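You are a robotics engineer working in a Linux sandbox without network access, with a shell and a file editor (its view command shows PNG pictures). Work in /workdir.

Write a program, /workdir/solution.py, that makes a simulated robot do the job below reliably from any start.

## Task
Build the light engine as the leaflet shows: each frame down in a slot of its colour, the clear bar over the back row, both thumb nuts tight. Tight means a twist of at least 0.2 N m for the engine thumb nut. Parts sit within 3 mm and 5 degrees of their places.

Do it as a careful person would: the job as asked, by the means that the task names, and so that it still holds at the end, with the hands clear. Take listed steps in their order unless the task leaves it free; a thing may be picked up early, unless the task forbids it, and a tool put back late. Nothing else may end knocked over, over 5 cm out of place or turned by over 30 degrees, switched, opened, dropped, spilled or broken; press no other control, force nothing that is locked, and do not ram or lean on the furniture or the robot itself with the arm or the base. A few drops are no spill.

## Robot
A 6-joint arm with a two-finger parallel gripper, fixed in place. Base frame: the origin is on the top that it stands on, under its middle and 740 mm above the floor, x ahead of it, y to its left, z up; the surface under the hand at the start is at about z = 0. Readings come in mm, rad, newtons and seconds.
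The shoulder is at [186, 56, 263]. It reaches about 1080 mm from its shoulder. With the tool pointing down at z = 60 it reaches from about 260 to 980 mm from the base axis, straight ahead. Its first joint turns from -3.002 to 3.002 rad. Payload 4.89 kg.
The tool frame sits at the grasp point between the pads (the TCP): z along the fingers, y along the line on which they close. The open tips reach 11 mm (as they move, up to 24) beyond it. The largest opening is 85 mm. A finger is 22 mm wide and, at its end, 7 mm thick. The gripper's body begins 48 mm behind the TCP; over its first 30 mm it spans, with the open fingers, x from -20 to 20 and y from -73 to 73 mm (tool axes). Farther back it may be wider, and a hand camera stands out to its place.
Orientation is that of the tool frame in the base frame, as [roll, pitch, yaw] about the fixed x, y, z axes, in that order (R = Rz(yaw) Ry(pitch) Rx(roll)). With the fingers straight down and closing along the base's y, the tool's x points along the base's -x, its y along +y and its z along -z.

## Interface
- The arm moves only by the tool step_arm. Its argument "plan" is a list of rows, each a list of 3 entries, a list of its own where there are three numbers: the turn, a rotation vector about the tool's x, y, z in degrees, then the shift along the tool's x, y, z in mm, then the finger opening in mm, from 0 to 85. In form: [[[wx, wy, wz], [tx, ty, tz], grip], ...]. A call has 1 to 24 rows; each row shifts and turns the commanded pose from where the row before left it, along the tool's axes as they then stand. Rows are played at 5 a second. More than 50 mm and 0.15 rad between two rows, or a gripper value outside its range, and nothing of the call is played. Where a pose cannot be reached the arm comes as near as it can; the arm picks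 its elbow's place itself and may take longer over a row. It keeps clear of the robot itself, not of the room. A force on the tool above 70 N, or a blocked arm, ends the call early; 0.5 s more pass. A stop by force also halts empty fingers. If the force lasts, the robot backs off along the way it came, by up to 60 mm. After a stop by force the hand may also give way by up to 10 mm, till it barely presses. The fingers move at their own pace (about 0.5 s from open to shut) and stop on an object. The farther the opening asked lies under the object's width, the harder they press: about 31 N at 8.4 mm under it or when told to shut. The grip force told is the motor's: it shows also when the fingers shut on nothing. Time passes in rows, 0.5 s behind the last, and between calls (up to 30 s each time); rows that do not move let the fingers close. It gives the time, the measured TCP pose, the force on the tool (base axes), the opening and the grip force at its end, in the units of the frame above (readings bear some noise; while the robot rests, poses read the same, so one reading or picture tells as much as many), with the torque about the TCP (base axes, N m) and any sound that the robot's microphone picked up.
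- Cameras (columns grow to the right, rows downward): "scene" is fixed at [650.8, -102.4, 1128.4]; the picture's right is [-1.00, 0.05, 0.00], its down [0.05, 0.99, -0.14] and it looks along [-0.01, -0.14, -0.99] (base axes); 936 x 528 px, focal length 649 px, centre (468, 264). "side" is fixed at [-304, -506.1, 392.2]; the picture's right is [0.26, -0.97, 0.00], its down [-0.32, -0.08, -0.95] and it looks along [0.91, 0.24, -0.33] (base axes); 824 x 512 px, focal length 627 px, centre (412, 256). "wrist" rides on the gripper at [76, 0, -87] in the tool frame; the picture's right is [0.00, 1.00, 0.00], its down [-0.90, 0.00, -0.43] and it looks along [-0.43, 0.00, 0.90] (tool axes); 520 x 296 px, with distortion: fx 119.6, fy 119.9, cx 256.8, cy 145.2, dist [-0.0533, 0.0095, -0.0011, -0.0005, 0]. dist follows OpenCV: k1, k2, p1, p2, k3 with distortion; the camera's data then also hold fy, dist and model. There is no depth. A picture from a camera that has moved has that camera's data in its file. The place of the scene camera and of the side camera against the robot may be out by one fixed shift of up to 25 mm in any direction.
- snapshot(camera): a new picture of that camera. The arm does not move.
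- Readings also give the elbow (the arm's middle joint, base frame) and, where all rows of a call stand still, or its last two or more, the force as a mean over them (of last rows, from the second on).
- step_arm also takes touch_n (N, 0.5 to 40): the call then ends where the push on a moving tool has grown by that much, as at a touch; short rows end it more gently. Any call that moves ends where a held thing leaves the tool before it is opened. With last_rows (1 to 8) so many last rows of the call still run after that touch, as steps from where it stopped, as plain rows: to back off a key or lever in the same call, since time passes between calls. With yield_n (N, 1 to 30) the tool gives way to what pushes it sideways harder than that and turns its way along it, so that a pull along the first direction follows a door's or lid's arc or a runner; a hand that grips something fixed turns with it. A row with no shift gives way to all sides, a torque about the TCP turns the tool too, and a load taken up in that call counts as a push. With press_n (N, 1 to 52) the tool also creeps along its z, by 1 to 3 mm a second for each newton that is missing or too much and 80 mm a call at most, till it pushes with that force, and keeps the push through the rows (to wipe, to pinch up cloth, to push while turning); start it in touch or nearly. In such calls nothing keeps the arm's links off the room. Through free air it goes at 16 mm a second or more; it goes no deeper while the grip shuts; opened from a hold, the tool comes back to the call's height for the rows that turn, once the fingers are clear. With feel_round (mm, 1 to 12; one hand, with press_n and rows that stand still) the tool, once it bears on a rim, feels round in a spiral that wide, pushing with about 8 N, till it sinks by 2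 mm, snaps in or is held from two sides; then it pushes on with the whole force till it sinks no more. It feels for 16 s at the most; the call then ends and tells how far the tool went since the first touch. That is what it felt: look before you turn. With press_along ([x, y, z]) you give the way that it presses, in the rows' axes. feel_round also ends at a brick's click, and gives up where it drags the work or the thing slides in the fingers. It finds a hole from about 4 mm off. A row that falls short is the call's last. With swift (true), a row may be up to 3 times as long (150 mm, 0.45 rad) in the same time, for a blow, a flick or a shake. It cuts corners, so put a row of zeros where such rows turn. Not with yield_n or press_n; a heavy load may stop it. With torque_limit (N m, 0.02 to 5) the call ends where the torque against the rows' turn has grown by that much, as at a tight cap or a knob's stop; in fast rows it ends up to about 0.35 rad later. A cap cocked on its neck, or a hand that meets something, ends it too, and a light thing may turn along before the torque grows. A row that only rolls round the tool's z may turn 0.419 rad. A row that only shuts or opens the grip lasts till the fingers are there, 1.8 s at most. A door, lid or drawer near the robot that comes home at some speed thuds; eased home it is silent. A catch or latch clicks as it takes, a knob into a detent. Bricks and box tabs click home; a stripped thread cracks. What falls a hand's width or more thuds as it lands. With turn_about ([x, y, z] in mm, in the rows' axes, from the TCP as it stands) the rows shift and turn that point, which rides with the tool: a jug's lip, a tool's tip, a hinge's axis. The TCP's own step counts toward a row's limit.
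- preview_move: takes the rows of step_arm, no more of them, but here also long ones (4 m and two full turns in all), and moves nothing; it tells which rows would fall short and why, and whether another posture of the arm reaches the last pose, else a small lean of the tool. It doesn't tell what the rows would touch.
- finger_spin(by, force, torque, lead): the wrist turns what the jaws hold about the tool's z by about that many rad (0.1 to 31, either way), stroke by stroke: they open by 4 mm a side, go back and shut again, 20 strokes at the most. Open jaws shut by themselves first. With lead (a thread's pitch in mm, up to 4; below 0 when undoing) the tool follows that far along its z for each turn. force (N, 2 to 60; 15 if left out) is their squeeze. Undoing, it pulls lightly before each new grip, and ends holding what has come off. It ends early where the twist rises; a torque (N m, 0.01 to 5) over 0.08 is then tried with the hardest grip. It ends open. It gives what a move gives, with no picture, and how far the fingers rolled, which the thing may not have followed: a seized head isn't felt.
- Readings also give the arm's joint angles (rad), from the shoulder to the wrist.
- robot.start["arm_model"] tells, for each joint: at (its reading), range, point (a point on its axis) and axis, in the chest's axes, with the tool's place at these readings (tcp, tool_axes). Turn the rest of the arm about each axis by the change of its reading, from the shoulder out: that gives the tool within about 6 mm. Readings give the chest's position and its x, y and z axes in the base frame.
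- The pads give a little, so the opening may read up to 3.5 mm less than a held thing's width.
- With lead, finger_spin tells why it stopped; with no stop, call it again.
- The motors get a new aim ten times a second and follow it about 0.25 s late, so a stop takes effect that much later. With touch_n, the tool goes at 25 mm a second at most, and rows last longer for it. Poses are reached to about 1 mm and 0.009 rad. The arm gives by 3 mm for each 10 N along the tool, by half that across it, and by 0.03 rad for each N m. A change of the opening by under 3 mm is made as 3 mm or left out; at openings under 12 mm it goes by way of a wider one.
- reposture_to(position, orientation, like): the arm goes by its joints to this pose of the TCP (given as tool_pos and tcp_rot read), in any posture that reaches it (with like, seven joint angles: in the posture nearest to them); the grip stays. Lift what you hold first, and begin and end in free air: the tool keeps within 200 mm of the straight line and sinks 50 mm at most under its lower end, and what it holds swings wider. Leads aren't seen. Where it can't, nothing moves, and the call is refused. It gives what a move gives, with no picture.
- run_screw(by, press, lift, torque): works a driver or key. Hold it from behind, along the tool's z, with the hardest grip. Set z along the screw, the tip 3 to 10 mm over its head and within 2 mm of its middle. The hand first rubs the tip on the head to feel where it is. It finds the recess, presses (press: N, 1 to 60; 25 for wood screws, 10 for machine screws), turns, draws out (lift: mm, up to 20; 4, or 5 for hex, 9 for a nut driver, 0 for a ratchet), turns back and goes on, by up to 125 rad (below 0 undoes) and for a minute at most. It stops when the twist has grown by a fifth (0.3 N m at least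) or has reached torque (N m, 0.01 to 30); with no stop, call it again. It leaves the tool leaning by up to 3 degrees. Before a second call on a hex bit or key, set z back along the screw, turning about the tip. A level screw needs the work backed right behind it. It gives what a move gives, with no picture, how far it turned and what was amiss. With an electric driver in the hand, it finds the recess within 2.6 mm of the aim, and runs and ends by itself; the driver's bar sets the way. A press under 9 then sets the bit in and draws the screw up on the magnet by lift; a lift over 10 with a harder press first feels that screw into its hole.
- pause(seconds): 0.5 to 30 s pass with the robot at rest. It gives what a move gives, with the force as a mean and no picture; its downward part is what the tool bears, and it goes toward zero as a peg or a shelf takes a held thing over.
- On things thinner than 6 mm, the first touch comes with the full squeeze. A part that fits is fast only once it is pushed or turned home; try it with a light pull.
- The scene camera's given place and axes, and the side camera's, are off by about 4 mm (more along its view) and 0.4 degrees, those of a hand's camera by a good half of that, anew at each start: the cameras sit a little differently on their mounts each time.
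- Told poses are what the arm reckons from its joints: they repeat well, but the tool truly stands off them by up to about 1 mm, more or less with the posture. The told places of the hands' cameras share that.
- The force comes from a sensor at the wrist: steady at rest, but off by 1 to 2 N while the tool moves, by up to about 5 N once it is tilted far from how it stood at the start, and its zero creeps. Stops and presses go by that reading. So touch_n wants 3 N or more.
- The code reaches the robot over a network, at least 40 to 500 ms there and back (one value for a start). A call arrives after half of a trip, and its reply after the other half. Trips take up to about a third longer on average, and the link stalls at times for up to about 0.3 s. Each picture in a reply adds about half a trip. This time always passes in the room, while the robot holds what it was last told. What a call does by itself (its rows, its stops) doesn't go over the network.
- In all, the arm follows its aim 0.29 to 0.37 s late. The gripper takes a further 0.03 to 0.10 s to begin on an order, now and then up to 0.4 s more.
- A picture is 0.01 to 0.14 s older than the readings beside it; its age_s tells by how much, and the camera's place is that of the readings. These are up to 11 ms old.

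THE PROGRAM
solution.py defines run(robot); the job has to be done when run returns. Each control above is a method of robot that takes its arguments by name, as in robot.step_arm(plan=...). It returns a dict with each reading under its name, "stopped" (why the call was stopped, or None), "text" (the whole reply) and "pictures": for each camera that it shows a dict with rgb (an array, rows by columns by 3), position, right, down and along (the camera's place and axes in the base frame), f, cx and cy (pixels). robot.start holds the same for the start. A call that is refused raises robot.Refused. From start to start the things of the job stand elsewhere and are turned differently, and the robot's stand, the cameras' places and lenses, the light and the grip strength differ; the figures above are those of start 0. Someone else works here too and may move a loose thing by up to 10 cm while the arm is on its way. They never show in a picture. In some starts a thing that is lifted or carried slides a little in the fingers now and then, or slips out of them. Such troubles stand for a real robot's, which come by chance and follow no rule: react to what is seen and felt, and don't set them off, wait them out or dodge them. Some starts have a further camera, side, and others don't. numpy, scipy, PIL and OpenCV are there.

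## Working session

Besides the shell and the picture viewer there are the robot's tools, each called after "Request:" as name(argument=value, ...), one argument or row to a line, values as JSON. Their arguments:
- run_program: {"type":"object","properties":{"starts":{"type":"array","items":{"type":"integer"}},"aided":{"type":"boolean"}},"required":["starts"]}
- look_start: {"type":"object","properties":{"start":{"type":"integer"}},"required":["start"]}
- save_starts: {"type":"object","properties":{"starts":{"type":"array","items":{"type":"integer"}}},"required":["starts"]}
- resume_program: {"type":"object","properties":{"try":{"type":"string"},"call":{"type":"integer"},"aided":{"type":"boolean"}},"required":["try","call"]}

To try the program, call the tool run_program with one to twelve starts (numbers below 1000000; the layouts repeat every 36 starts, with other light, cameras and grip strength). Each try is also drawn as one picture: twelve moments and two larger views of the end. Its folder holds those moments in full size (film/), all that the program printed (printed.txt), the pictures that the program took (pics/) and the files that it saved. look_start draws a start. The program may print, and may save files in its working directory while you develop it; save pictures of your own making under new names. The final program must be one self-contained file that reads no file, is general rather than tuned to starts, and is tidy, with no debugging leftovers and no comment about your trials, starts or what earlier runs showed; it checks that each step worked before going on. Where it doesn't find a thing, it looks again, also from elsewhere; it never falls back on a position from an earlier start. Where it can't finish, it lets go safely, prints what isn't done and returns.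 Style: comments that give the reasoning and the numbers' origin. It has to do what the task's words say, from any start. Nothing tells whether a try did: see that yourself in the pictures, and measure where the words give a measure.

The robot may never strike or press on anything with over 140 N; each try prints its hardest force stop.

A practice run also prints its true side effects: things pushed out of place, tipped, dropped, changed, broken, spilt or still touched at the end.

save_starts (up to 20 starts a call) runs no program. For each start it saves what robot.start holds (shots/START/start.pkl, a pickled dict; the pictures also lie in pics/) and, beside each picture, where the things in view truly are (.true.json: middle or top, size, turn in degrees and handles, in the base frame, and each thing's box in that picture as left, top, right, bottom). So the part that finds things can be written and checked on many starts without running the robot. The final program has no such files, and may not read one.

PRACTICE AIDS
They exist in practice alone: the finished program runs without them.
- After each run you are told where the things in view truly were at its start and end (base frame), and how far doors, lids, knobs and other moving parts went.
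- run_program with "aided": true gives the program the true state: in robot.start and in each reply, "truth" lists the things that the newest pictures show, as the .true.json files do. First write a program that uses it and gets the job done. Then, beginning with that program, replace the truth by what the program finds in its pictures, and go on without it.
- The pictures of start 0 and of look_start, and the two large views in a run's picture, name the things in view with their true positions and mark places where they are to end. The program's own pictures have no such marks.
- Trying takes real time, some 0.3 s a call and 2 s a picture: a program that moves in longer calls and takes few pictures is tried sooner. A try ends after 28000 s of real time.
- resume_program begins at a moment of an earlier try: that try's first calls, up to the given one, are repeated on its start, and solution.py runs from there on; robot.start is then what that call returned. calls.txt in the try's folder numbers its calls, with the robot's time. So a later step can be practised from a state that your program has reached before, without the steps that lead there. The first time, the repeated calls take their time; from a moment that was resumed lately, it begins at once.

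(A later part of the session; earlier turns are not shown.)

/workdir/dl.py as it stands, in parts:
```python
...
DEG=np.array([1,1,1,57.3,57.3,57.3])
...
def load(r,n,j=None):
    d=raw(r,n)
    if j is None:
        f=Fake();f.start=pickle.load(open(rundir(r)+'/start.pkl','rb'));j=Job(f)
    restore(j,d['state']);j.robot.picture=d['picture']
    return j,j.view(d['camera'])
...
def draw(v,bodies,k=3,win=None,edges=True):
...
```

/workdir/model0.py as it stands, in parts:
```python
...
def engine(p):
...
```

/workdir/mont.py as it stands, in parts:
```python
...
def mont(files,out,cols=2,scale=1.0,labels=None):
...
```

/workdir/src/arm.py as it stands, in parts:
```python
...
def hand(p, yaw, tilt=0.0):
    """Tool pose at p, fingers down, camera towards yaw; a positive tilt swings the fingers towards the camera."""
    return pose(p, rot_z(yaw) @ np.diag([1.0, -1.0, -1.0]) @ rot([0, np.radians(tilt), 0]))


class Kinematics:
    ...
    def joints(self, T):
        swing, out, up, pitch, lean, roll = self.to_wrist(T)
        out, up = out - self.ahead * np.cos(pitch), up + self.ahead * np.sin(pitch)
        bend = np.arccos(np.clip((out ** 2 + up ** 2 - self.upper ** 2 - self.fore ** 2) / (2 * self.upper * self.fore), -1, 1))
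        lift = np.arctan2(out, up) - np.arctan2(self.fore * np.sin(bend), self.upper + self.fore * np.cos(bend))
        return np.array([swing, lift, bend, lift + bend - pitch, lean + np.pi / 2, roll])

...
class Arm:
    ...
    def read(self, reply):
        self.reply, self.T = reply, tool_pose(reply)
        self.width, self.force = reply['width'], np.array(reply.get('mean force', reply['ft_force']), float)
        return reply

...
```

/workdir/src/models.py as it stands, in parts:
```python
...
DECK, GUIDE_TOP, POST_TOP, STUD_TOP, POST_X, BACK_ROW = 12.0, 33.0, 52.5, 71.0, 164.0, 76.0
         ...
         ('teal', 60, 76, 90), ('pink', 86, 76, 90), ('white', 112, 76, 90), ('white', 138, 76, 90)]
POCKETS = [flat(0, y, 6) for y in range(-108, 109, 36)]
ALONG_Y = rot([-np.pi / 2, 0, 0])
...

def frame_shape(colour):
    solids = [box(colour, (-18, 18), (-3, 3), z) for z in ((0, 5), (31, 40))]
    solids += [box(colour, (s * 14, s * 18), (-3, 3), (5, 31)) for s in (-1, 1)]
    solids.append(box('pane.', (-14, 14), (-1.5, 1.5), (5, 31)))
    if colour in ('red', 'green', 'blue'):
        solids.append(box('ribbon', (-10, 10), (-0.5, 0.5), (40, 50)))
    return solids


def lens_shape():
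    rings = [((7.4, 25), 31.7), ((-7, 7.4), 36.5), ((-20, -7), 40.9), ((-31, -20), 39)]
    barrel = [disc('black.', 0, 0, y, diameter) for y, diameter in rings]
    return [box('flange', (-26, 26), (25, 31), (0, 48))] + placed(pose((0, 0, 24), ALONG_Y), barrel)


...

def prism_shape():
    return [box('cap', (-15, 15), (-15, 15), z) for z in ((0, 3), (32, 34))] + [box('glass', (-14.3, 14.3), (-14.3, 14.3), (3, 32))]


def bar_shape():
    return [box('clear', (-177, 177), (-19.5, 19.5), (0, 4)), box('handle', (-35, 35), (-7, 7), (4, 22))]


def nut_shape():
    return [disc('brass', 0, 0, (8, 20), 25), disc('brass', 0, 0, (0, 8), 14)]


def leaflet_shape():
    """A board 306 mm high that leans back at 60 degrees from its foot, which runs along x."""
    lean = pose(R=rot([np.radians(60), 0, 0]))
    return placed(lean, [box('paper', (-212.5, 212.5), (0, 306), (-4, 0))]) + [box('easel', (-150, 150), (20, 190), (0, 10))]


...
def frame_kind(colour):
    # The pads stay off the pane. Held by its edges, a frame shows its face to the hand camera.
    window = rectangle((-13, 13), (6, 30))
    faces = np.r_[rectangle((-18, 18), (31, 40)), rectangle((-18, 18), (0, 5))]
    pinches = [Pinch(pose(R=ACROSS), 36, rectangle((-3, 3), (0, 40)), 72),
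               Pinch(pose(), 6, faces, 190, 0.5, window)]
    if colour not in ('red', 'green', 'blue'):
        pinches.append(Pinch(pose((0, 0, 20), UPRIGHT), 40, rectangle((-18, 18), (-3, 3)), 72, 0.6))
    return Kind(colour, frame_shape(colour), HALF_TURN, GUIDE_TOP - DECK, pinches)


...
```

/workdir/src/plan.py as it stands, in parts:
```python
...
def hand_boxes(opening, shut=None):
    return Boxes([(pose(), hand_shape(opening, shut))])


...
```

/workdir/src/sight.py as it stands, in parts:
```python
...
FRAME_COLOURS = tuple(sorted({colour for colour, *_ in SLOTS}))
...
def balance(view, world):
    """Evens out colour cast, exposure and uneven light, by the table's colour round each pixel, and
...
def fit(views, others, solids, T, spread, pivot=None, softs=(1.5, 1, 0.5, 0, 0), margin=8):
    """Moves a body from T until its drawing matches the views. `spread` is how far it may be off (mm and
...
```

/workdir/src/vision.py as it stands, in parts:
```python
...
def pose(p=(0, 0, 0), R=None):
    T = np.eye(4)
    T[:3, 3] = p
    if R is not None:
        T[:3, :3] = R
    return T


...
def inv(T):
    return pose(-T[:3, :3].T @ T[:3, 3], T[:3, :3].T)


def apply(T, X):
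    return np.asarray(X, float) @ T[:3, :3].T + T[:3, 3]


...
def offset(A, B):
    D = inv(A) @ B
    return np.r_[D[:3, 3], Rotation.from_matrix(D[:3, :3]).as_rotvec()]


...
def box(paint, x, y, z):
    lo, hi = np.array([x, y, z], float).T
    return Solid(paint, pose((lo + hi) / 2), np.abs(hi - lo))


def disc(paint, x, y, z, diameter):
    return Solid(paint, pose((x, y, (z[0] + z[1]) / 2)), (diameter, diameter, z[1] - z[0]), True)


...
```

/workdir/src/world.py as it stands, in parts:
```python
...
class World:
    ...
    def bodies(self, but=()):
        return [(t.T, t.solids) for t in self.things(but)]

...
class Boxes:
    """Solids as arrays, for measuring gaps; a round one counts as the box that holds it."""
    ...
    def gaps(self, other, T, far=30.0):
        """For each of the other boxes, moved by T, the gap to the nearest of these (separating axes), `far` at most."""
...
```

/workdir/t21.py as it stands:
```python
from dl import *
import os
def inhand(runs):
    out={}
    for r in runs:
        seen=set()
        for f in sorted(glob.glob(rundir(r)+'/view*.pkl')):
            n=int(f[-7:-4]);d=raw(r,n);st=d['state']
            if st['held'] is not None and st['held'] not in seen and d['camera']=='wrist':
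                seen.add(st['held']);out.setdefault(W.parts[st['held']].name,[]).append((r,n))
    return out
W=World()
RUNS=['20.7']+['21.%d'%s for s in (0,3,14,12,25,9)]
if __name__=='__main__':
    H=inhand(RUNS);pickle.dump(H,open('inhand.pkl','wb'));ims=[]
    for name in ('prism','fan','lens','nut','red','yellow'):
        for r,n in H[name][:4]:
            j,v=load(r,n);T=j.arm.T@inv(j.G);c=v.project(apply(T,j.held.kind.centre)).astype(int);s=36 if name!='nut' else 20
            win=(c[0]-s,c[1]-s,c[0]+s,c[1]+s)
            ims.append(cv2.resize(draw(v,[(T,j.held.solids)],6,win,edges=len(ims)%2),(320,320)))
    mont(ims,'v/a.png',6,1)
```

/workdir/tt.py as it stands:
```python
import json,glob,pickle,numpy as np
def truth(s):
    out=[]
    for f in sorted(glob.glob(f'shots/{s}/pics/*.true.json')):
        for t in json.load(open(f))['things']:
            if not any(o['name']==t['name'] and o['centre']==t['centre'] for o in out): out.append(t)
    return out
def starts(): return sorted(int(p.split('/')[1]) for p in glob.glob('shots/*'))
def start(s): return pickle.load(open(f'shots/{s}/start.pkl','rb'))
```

```bash
cd /workdir && python3 - <<'EOF'
s=open('src/models.py').read()
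old=s[s.index("def frame_shape"):s.index("def lens_shape")]
s=s.replace(old,'''def frame_shape(colour):
    solids = [box(colour, (-18, 18), (-3, 3), z) for z in ((1.3, 5.5), (30.5, 40))] + [box(colour, (-17, 17), (-2, 2), (0, 1.3))]
    solids += [box(colour, (s * 14, s * 18), (-3, 3), (5.5, 30.5)) for s in (-1, 1)]
    solids.append(box('pane.', (-14, 14), (-1.5, 1.5), (5.5, 30.5)))
    if colour in PANELS:
        solids.append(box('ribbon', (-9.5, 9.5), (-1, 1), (40, 50)))
    return solids


''')
s=s.replace("POCKETS = ","PANELS = ('red', 'green', 'blue')    # these frames carry a ribbon on top\nPOCKETS = ").replace("if colour not in ('red', 'green', 'blue'):","if colour not in PANELS:")
old=s[s.index("def prism_shape"):s.index("def leaflet_shape")]
s=s.replace(old,'''def prism_shape():
    return [box('base', (-15, 15), (-15, 15), (1.5, 6)), box('base', (-14, 14), (-14, 14), (0, 1.5)),
            box('glass', (-14.3, 14.3), (-14.3, 14.3), (6, 33)), box('cap', (-14.6, 14.6), (-14.6, 14.6), (33, 34.4))]


def bar_shape():
    holes = [disc('hole.', x, 0, (0, 3.1), 6) for x in (-POST_X, POST_X)]
    return [box('clear', (-178, 178), (-19.4, 19.4), (0, 3)), box('handle', (-34.5, 34.5), (-7.5, 7.5), (3, 21))] + holes


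def nut_shape():
    return [disc('brass', 0, 0, (9.5, 20), 25.6), disc('brass', 0, 0, (0, 9.5), 13), disc('hole.', 0, 0, (-0.1, 20.1), 5.4)]


''')
open('src/models.py','w').write(s)
EOF
cat > t23.py <<'EOF'
from t21 import *
H=pickle.load(open('inhand.pkl','rb'));ims=[];C={}
for name in H:
    D=[]
    for r,n in H[name]:
        j,v=load(r,n)
        if j.arm.width<3 or r=='21.12' and name in FRAME_COLOURS: continue
        T=j.arm.T@inv(j.G)
        L,_=fit([v],j.world.bodies(),j.held.solids,T,(1.5,.3,3,.3,4,.7),j.arm.T)
        D.append(np.r_[offset(j.arm.T,L@j.G)*DEG,(inv(j.arm.T)@L)[0,3]-(inv(j.arm.T)@T)[0,3]])
        if name=='bar' and len(ims)<4: ims.append(draw(v,[(L,j.held.solids)],4,(190,0,330,230),edges=len(ims)%2))
        if name in FRAME_COLOURS:
            k=j.world.parts.index(j.held)
            for m in (n-1,n+1):
                j,v=load(r,m);p=j.world.parts[k]
                if p.T is None: continue
                balance(v,j.world)
                T,(M,)=fit([v],j.world.bodies([p]),p.solids,p.T,(2,2,0,0,0,2),softs=(2,1,.5,0))
                C.setdefault(name,[]).append([(M.colours[i],M.area[i],f[2],m-n) for i,f in enumerate(M.faces) if f[:2]==(0,name)])
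    D=np.array(D);print(name,len(D),np.median(D,0),D.std(0))
pickle.dump(C,open('cols.pkl','wb'));mont(ims,'v/a.png',4,.8)
for name,L in C.items():
    for f in (1,2):
        c=np.array([x[0] for l in L for x in l if x[2]==f and x[1]>25]);b=c.sum(1)
        print(name,f,len(c),np.median(c/b[:,None],0)*np.median(b),(c/b[:,None]).std(0),np.percentile(b/np.median(b),[0,10,90,100]))
EOF
export OMP_NUM_THREADS=1 OPENBLAS_NUM_THREADS=1; time python3 t23.py
```

```text
red 6 [-0.37 -0.03 -0.27  0.01  0.11 -0.04 -0.4 ] [0.16 0.04 0.41 0.03 0.59 0.04 0.58]
green 6 [-0.18 -0.   -0.55 -0.01  0.2  -0.01 -0.03] [0.17 0.07 0.49 0.02 0.45 0.02 0.38]
blue 5 [-0.53  0.16 -0.24 -0.01 -1.27 -0.08 -1.37] [0.25 0.07 0.42 0.01 0.79 0.09 0.57]
brown 18 [-0.41  0.08  0.19 -0.04 -0.15  0.03 -0.44] [0.34 0.1  1.19 0.07 0.67 0.08 0.77]
yellow 6 [-0.17  0.05  0.2  -0.04 -0.33  0.01 -0.54] [0.15 0.05 0.43 0.04 0.46 0.04 0.46]
purple 6 [-0.17 -0.04  0.4   0.02 -0.19  0.01 -0.4 ] [0.28 0.06 1.06 0.04 0.39 0.06 0.46]
orange 11 [-0.14  0.05  0.35 -0.04 -0.65  0.05 -0.79] [0.35 0.07 0.35 0.04 0.69 0.1  0.45]
teal 6 [-0.36  0.04  0.52 -0.03 -0.32  0.01 -0.63] [0.14 0.04 0.26 0.03 0.32 0.06 0.35]
white 11 [-0.28  0.13 -0.38 -0.07  0.07  0.08 -0.03] [0.14 0.11 0.39 0.07 0.75 0.12 0.67]
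fan 6 [-0.03  0.04 -0.38  0.01 -0.9  -0.06 -0.8 ] [0.37 0.11 0.49 0.05 0.43 0.14 0.4 ]
lens 6 [ 0.67  0.19 -0.36  0.03 -0.75  0.08 -0.19] [0.99 0.18 0.56 0.15 1.01 0.34 0.44]
nut 13 [-0.14  0.15  0.12 -0.03 -0.41  0.   -0.5 ] [0.52 0.12 0.79 0.02 0.94 0.04 0.76]
pink 5 [-0.31  0.04 -0.69 -0.03  0.39 -0.    0.09] [0.16 0.04 0.52 0.03 0.66 0.04 0.61]
bar 6 [-0.34  0.25  2.41 -0.13 -0.33  0.1  -0.5 ] [0.7  0.21 0.77 0.11 0.27 0.13 0.79]
prism 4 [-0.59  0.04  0.51 -0.02 -0.43  0.09 -1.03] [0.23 0.04 0.67 0.02 0.66 0.06 0.42]
red 1 12 [52.48 20.15 16.  ] [0.03 0.01 0.02] [0.56 0.61 1.7  1.73]
red 2 12 [121.71  54.93  50.04] [0.01 0.01 0.01] [0.67 0.68 1.23 1.28]
green 1 10 [27.03 59.16 32.22] [0.02 0.03 0.01] [0.69 0.78 1.5  1.56]
green 2 12 [ 65.73 109.79  70.57] [0.01 0.01 0.01] [0.8  0.86 1.13 1.16]
blue 1 10 [26.77 42.09 72.53] [0.01 0.01 0.02] [0.33 0.64 1.16 1.32]
blue 2 10 [ 50.04  68.32 110.38] [0.03 0.01 0.03] [0.68 0.7  1.29 1.41]
brown 1 34 [40.9  32.91 25.14] [0.03 0.01 0.02] [0.49 0.64 1.21 1.96]
brown 2 36 [89.76 77.29 67.28] [0.02 0.   0.01] [0.58 0.82 1.24 1.44]
yellow 1 12 [108.2   88.84  19.28] [0.01 0.01 0.02] [0.75 0.8  1.23 1.42]
yellow 2 12 [221.65 193.97  84.28] [0.01 0.01 0.02] [0.88 0.91 1.05 1.1 ]
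purple 1 12 [58.1  35.71 76.34] [0.01 0.01 0.01] [0.71 0.81 1.28 1.32]
purple 2 12 [127.54  96.66 165.2 ] [0.   0.01 0.01] [0.79 0.89 1.04 1.09]
orange 1 21 [93.85 47.93 19.43] [0.04 0.01 0.04] [0.58 0.63 1.51 1.62]
orange 2 21 [208.35 121.51  70.63] [0.02 0.   0.02] [0.63 0.88 1.13 1.21]
teal 1 12 [24.6  70.88 69.52] [0.03 0.04 0.02] [0.52 0.55 1.64 1.97]
teal 2 12 [ 73.9  150.54 144.36] [0.02 0.01 0.01] [0.56 0.67 1.18 1.26]
white 1 22 [127.52 132.73 123.16] [0.01 0.01 0.01] [0.3  0.49 1.29 1.41]
white 2 22 [186.05 192.68 178.18] [0.   0.   0.01] [0.62 0.78 1.28 1.35]
pink 1 8 [107.9   69.6   76.67] [0.01 0.01 0.01] [0.33 0.34 1.4  1.44]
pink 2 10 [186.38 132.43 142.18] [0.01 0.01 0.  ] [0.76 0.82 1.2  1.29]
real	0m25.436s
user	0m24.235s
sys	0m1.158s
```

View /workdir/v/a.png

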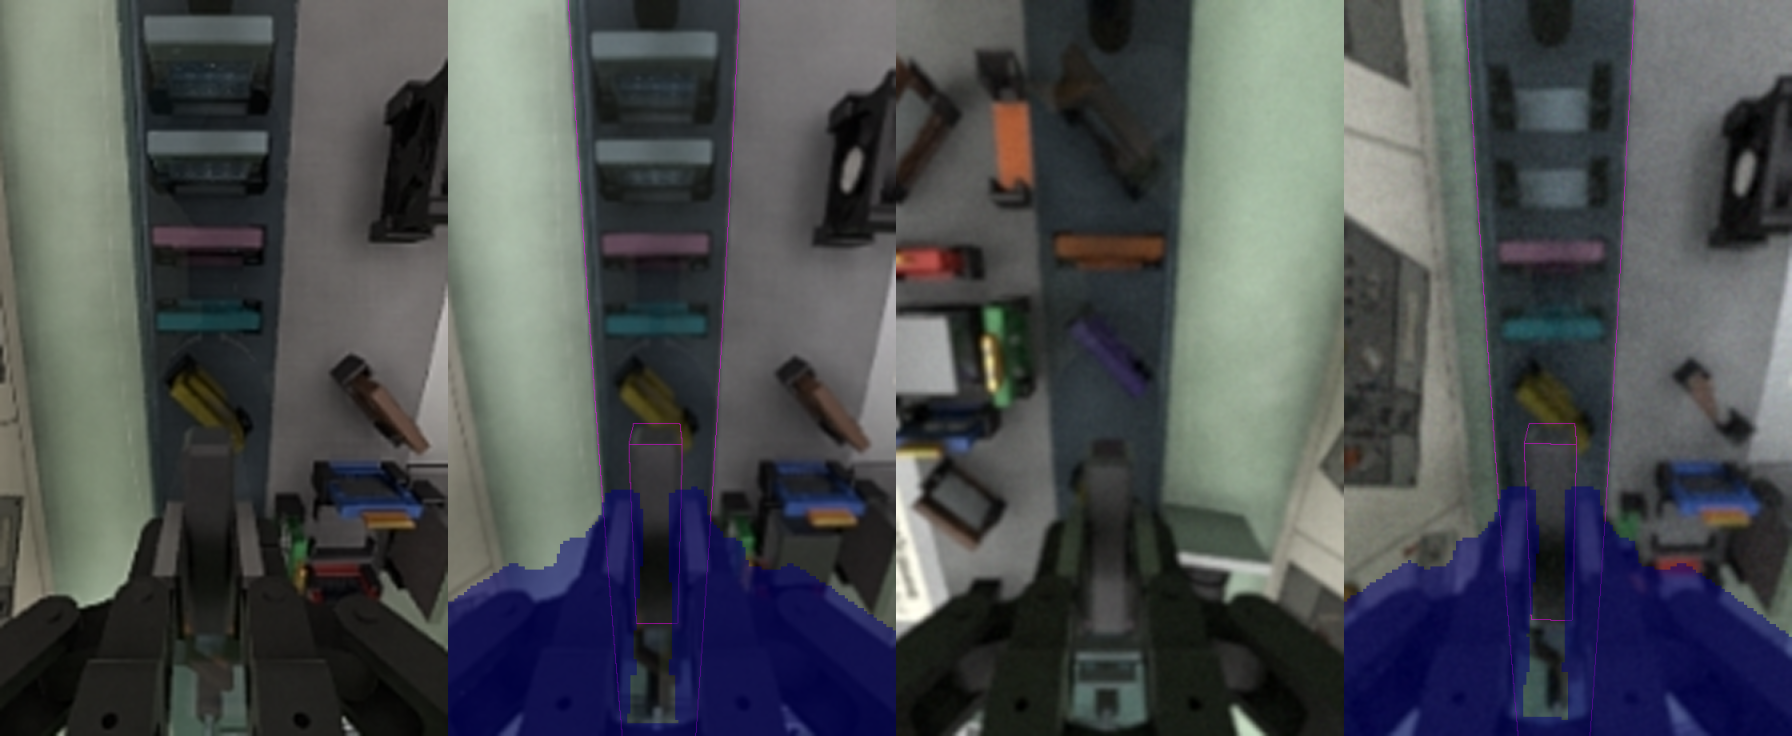

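```bash
cd /workdir && cat > t24.py <<'EOF'
from t18 import *
out=[]
for s in starts():
    W=load(s);k=Kinematics(start(s))
    if W.leaflet.T is None: continue
    B=Boxes([(W.leaflet.T,W.leaflet.solids),(pose(),W.stand.solids)])
    g=[min(B.gaps(hand_boxes(40),hand(apply(W.engine.T,(x,76,88)),y),60).min() for y in range(0,360,15)) for x in (-164,164)]
    b=[np.degrees(k.joints(hand(apply(W.engine.T,(x,76,88)),0))[2]) for x in (-164,164)]
    out.append('%d:%.0f,%.0f b%.0f,%.0f'%(s,*g,*b))
print(' | '.join(out))
EOF
python3 t24.py
```

```text
0:60,60 b53,108 | 1:60,60 b141,85 | 2:60,60 b56,110 | 3:60,60 b142,91 | 5:60,60 b141,85 | 6:60,60 b143,92 | 7:50,59 b55,109 | 8:60,60 b51,110 | 9:60,60 b142,91 | 10:60,60 b142,90 | 11:57,60 b52,108 | 12:48,45 b149,100 | 13:60,60 b65,120 | 14:60,60 b154,105 | 16:60,60 b148,100 | 17:56,60 b142,90 | 18:51,55 b149,101 | 19:60,60 b143,91 | 20:59,60 b52,107 | 22:60,60 b141,85 | 23:60,60 b123,78 | 24:60,60 b143,86 | 25:60,60 b53,108 | 27:60,60 b143,87 | 28:60,60 b142,91 | 29:60,60 b123,77 | 30:60,60 b142,91 | 31:60,60 b55,109 | 32:60,60 b154,108 | 33:60,60 b143,92 | 34:60,60 b149,100 | 35:60,60 b139,83 | 36:60,60 b54,109 | 37:60,60 b143,88 | 38:60,60 b53,108 | 40:60,60 b139,84
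```

```bash
cd /workdir && ls && wc -l src/*.py && cat src/vision.py
```

```text
base_x.py
cal12.pkl
cols.pkl
dev.py
dl.py
eng_scene.pkl
f.sh
fit1.pkl
geo.py
inhand.pkl
lay
leaf.py
mk.py
model0.py
model1.py
model2.py
mont.py
obs.pkl
old
pics
runs
shapefit.py
shots
solution.py
src
start0
sv.py
sz.py
t1.py
t10.py
t11.py
t12.py
t13.py
t14.py
t15.py
t16.py
t17.py
t18.py
t19.py
t2.py
t20.py
t21.py
t22.py
t23.py
t24.py
t3.py
t4.py
t5.py
t6.py
t7.py
t8.py
t9.py
tt.py
v
x1.py
x2.py
x3.py
x4.py
x5.py
x6.py
x7.py
x8.py
x9.py
xbase.py
  132 src/arm.py
  163 src/eyes.py
  161 src/job.py
  206 src/models.py
  160 src/plan.py
  274 src/sight.py
  260 src/vision.py
   91 src/world.py
 1447 total
import functools
import itertools

import cv2
import numpy as np
from scipy.optimize import least_squares, linear_sum_assignment
from scipy.spatial.transform import Rotation


def rot(vector):
    return cv2.Rodrigues(np.asarray(vector, float))[0]


def rot_z(degrees):
    return rot([0, 0, np.radians(degrees)])


def pose(p=(0, 0, 0), R=None):
    T = np.eye(4)
    T[:3, 3] = p
    if R is not None:
        T[:3, :3] = R
    return T


def flat(x, y, z=0.0, yaw=0.0):
    return pose((x, y, z), rot_z(yaw))


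def lifted(T, dz):
    return pose((0, 0, dz)) @ T


def inv(T):
    return pose(-T[:3, :3].T @ T[:3, 3], T[:3, :3].T)


def apply(T, X):
    return np.asarray(X, float) @ T[:3, :3].T + T[:3, 3]


def yaw_of(T):
    return np.degrees(np.arctan2(T[1, 0], T[0, 0]))


def nudged(T, d):
    return T @ pose(d[:3], rot(d[3:]))


def offset(A, B):
    D = inv(A) @ B
    return np.r_[D[:3, 3], Rotation.from_matrix(D[:3, :3]).as_rotvec()]


class Solid:
    def __init__(self, paint, T, size, round_=False):
        self.paint, self.T, self.half, self.round = paint, T, np.array(size, float) / 2, round_


def box(paint, x, y, z):
    lo, hi = np.array([x, y, z], float).T
    return Solid(paint, pose((lo + hi) / 2), np.abs(hi - lo))


def disc(paint, x, y, z, diameter):
    return Solid(paint, pose((x, y, (z[0] + z[1]) / 2)), (diameter, diameter, z[1] - z[0]), True)


def placed(T, solids):
    return [Solid(s.paint, T @ s.T, 2 * s.half, s.round) for s in solids]


HULL = np.array([[x, y, z] for x in (-1, 0, 1) for y in (-1, 0, 1) for z in (-1, 0, 1)], float)


CORNERS = HULL[np.all(HULL != 0, axis=1)]
RIMS = np.array([[np.cos(a), np.sin(a), z] for a in np.arange(12) * np.pi / 6 for z in (-1, 1)])


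def outline(solid):
    """The points whose convex hull is the solid."""
    return apply(solid.T, (RIMS if solid.round else CORNERS) * solid.half)


class View:
    _rays = {}

    def __init__(self, picture):
        self.rgb = picture['rgb'].astype(np.float32)
        self.h, self.w = self.rgb.shape[:2]
        axes = np.array([picture[k] for k in ('right', 'down', 'along')], float).T
        self.T = pose(picture['position'], Rotation.from_matrix(axes).as_matrix())
        self.f = np.array([picture['f'], picture.get('fy', picture['f'])], float)
        self.c = np.array([picture['cx'], picture['cy']], float)
        self.dist = np.array(picture.get('dist', np.zeros(5)), float)
        self.valid = np.ones((self.h, self.w), np.float32)

    def pixels(self, C):
        z = np.maximum(C[..., 2], 1.0)
        x, y = C[..., 0] / z, C[..., 1] / z
        k1, k2, p1, p2, k3 = self.dist
        r2 = np.minimum(x * x + y * y, 9.0)
        k = 1 + r2 * (k1 + r2 * (k2 + r2 * k3))
        return np.stack([x * k + 2 * p1 * x * y + p2 * (r2 + 2 * x * x),
                         y * k + 2 * p2 * x * y + p1 * (r2 + 2 * y * y)], -1) * self.f + self.c

    def project(self, X):
        return self.pixels(apply(inv(self.T), X))

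    def rays(self, fine):
        key = (self.w, self.h, fine, *self.f, *self.c, *self.dist)
        if key not in View._rays:
            u, v = np.meshgrid((np.arange(self.w * fine) + 0.5) / fine - 0.5,
                               (np.arange(self.h * fine) + 0.5) / fine - 0.5)
            x, y = (u - self.c[0]) / self.f[0], (v - self.c[1]) / self.f[1]
            if self.dist.any():
                for _ in range(25):
                    miss = (np.dstack([u, v]) - self.pixels(np.dstack([x, y, np.ones_like(x)]))) / self.f
                    x, y = x + 0.8 * miss[..., 0], y + 0.8 * miss[..., 1]
            View._rays[key] = (x.astype(np.float32), y.astype(np.float32))
        return View._rays[key]

    def window(self, T, solids, margin):
        X = np.concatenate([apply(T @ s.T, HULL * s.half) for s in solids])
        uv = self.project(X)
        lo = np.clip(np.floor(uv.min(0) - margin), 0, [self.w, self.h]).astype(int)
        hi = np.clip(np.ceil(uv.max(0) + margin + 1), 0, [self.w, self.h]).astype(int)
        return lo[0], lo[1], hi[0], hi[1]


def cast(solid, origin, d):
    hx, hy, hz = solid.half.astype(np.float32)
    with np.errstate(divide='ignore', invalid='ignore'):
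        def slab(k, h):
            a, b = (-h - origin[k]) / d[k], (h - origin[k]) / d[k]
            return np.minimum(a, b), np.maximum(a, b)
        z_in, z_out = slab(2, hz)
        if solid.round:
            a = d[0] * d[0] + d[1] * d[1]
            side = origin[0] * d[1] - origin[1] * d[0]
            mid = -(origin[0] * d[0] + origin[1] * d[1]) / a
            reach = np.sqrt(hx * hx * a - side * side) / a
            near, far = np.maximum(mid - reach, z_in), np.minimum(mid + reach, z_out)
            face = np.where(z_in >= near, 2, 0)
        else:
            (x_in, x_out), (y_in, y_out) = slab(0, hx), slab(1, hy)
            near = np.maximum(np.maximum(x_in, y_in), z_in)
            far = np.minimum(np.minimum(x_out, y_out), z_out)
            face = np.where(z_in >= near, 2, np.where(y_in >= near, 1, 0))
        return near, (near < far) & (near > 0), face


def render(view, bodies, window, fine):
    x0, y0, x1, y1 = window
    rx, ry = (r[y0 * fine:y1 * fine, x0 * fine:x1 * fine] for r in view.rays(fine))
    depth = np.full(rx.shape, 1e5, np.float32)
    label = np.zeros(rx.shape, np.int32)
    faces = {(-1, 'table', 2): 0}
    to_camera = inv(view.T)
    for number, (T, solids) in enumerate(bodies):
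        if not solids:
            continue
        poses = to_camera @ T @ np.array([s.T for s in solids])
        hulls = (HULL * np.array([s.half for s in solids])[:, None]) @ poses[:, :3, :3].transpose(0, 2, 1) + poses[:, None, :3, 3]
        uv = (view.pixels(hulls) + 0.5 - [x0, y0]) * fine
        los = np.clip(uv.min(1) - fine, 0, rx.shape[::-1]).astype(int)
        his = np.clip(uv.max(1) + fine + 1, 0, rx.shape[::-1]).astype(int)
        for s, M, lo, hi, ahead in zip(solids, poses, los, his, hulls[..., 2].max(1)):
            if lo[0] >= hi[0] or lo[1] >= hi[1] or ahead < 1:
                continue
            part = np.s_[lo[1]:hi[1], lo[0]:hi[0]]
            R = M[:3, :3].astype(np.float32)
            d = [R[0, k] * rx[part] + R[1, k] * ry[part] + R[2, k] for k in range(3)]
            near, hit, face = cast(s, (-M[:3, :3].T @ M[:3, 3]).astype(np.float32), d)
            hit &= near < depth[part]
            if hit.any():
                sides = (0, 0, 2) if s.paint.endswith('.') else (0, 1, 2)
                codes = np.array([faces.setdefault((number, s.paint, k), len(faces)) for k in sides])
                np.copyto(depth[part], near, where=hit)
                np.copyto(label[part], codes[face], where=hit)
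    return label, depth, list(faces), (rx, ry)


def blur(image, sigma):
    return cv2.GaussianBlur(image, (0, 0), sigma, borderType=cv2.BORDER_REPLICATE)


def smooth(image, cell):
    h, w = image.shape[:2]
    small = cv2.resize(image, (max(1, w // cell), max(1, h // cell)), interpolation=cv2.INTER_AREA)
    return cv2.resize(blur(small, 1.0), (w, h), interpolation=cv2.INTER_LINEAR)


class Match:
    def __init__(self, view, bodies, window, fine=3, soften=0.0, sharp=0.9):
        self.view, self.bodies, self.window, self.fine = view, bodies, window, fine
        x0, y0, x1, y1 = window
        h, w = y1 - y0, x1 - x0
        self.label, self.depth, self.faces, self.rays = render(view, bodies, window, fine)
        self.sigma = float(np.hypot(sharp, soften))
        self.image = view.rgb[y0:y1, x0:x1]
        valid = view.valid[y0:y1, x0:x1]
        if soften:
            self.image, valid = blur(self.image, soften), np.clip(5 * blur(valid, soften) - 4, 0, 1)
        self.cell = (np.arange(h * fine)[:, None] // fine) * w + np.arange(w * fine) // fine
        n = len(self.faces)
        cover = np.bincount((self.label * (h * w) + self.cell).ravel(), minlength=n * h * w)
        cover = cover.astype(np.float32).reshape(n, h, w) / fine ** 2
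        self.cover = cover = np.array([blur(c, self.sigma) for c in cover])
        A, I = cover.reshape(n, -1), self.image.reshape(-1, 3)
        self.area = A @ valid.ravel()
        weight = valid
        for _ in range(2):
            Aw = A * weight.ravel()
            mean = Aw @ I / (Aw.sum(1)[:, None] + 1e-6)
            self.colours = np.linalg.solve(Aw @ A.T + 0.3 * np.eye(n), Aw @ I + 0.3 * mean).astype(np.float32)
            miss = self.image - (A.T @ self.colours).reshape(h, w, 3)
            weight = valid / (1 + (miss ** 2).sum(2) / 60 ** 2)
        self.shade = {}
        cell = int(4 + 5 * soften)
        for k in np.flatnonzero(self.area > 6 * cell ** 2):
            inner = (cover[k] ** 4 * weight)[..., None]
            self.shade[k] = smooth(inner * miss, cell) / (smooth(inner, cell)[..., None] + 0.02)
        for k, shade in self.shade.items():
            miss = miss - cover[k][..., None] * shade
        self.miss, self.valid = miss, valid
        self.weight = valid / (1 + blur((miss ** 2).sum(2), 1.0) / 30 ** 2)

    def slopes(self, body=None):
        h, w = self.weight.shape
        owner = np.array([f[0] for f in self.faces])
        out = np.zeros((6, 3, h * w), np.float32)
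        for axis, (one, two) in enumerate(((np.s_[:, :-1], np.s_[:, 1:]), (np.s_[:-1], np.s_[1:]))):
            edge = self.label[one] != self.label[two]
            a, b = self.label[one][edge], self.label[two][edge]
            first = self.depth[one][edge] < self.depth[two][edge]
            front = owner[np.where(first, a, b)]
            z = np.minimum(self.depth[one][edge], self.depth[two][edge])
            C = np.stack([self.rays[0][one][edge] * z, self.rays[1][one][edge] * z, z], 1).astype(float)
            cells = self.cell[one][edge], self.cell[two][edge]
            jump = self.colours[b] - self.colours[a]
            for k, shade in self.shade.items():
                jump += ((b == k) * 1.0 - (a == k))[:, None] * shade.reshape(-1, 3)[cells[0]]
            if body is None:
                M, sign = np.eye(4), -1.0
            else:
                M, sign = inv(self.view.T) @ self.bodies[body][0], 1.0 * (front == body)
            base = self.view.pixels(C)[:, axis]
            grad = np.stack([self.view.pixels(C + 0.01 * M[:3, k])[:, axis] - base for k in range(3)], 1) / 0.01
            flow = np.c_[grad, np.cross(apply(inv(M), C), grad)] * np.reshape(sign, (-1, 1))
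            for k in range(6):
                for c in range(3):
                    value = -flow[:, k] * jump[:, c] / (2 * self.fine)
                    out[k, c] += np.bincount(cells[0], value, h * w) + np.bincount(cells[1], value, h * w)
        return blur(np.ascontiguousarray(out.reshape(18, h, w).transpose(1, 2, 0)), self.sigma).reshape(h, w, 6, 3)

    def normal(self, body=None):
        J = self.slopes(body).transpose(0, 1, 3, 2).reshape(-1, 6).astype(float)
        Jw = J * np.repeat(self.weight.ravel(), 3)[:, None] / 30 ** 2
        return Jw.T @ J, Jw.T @ self.miss.ravel()
```

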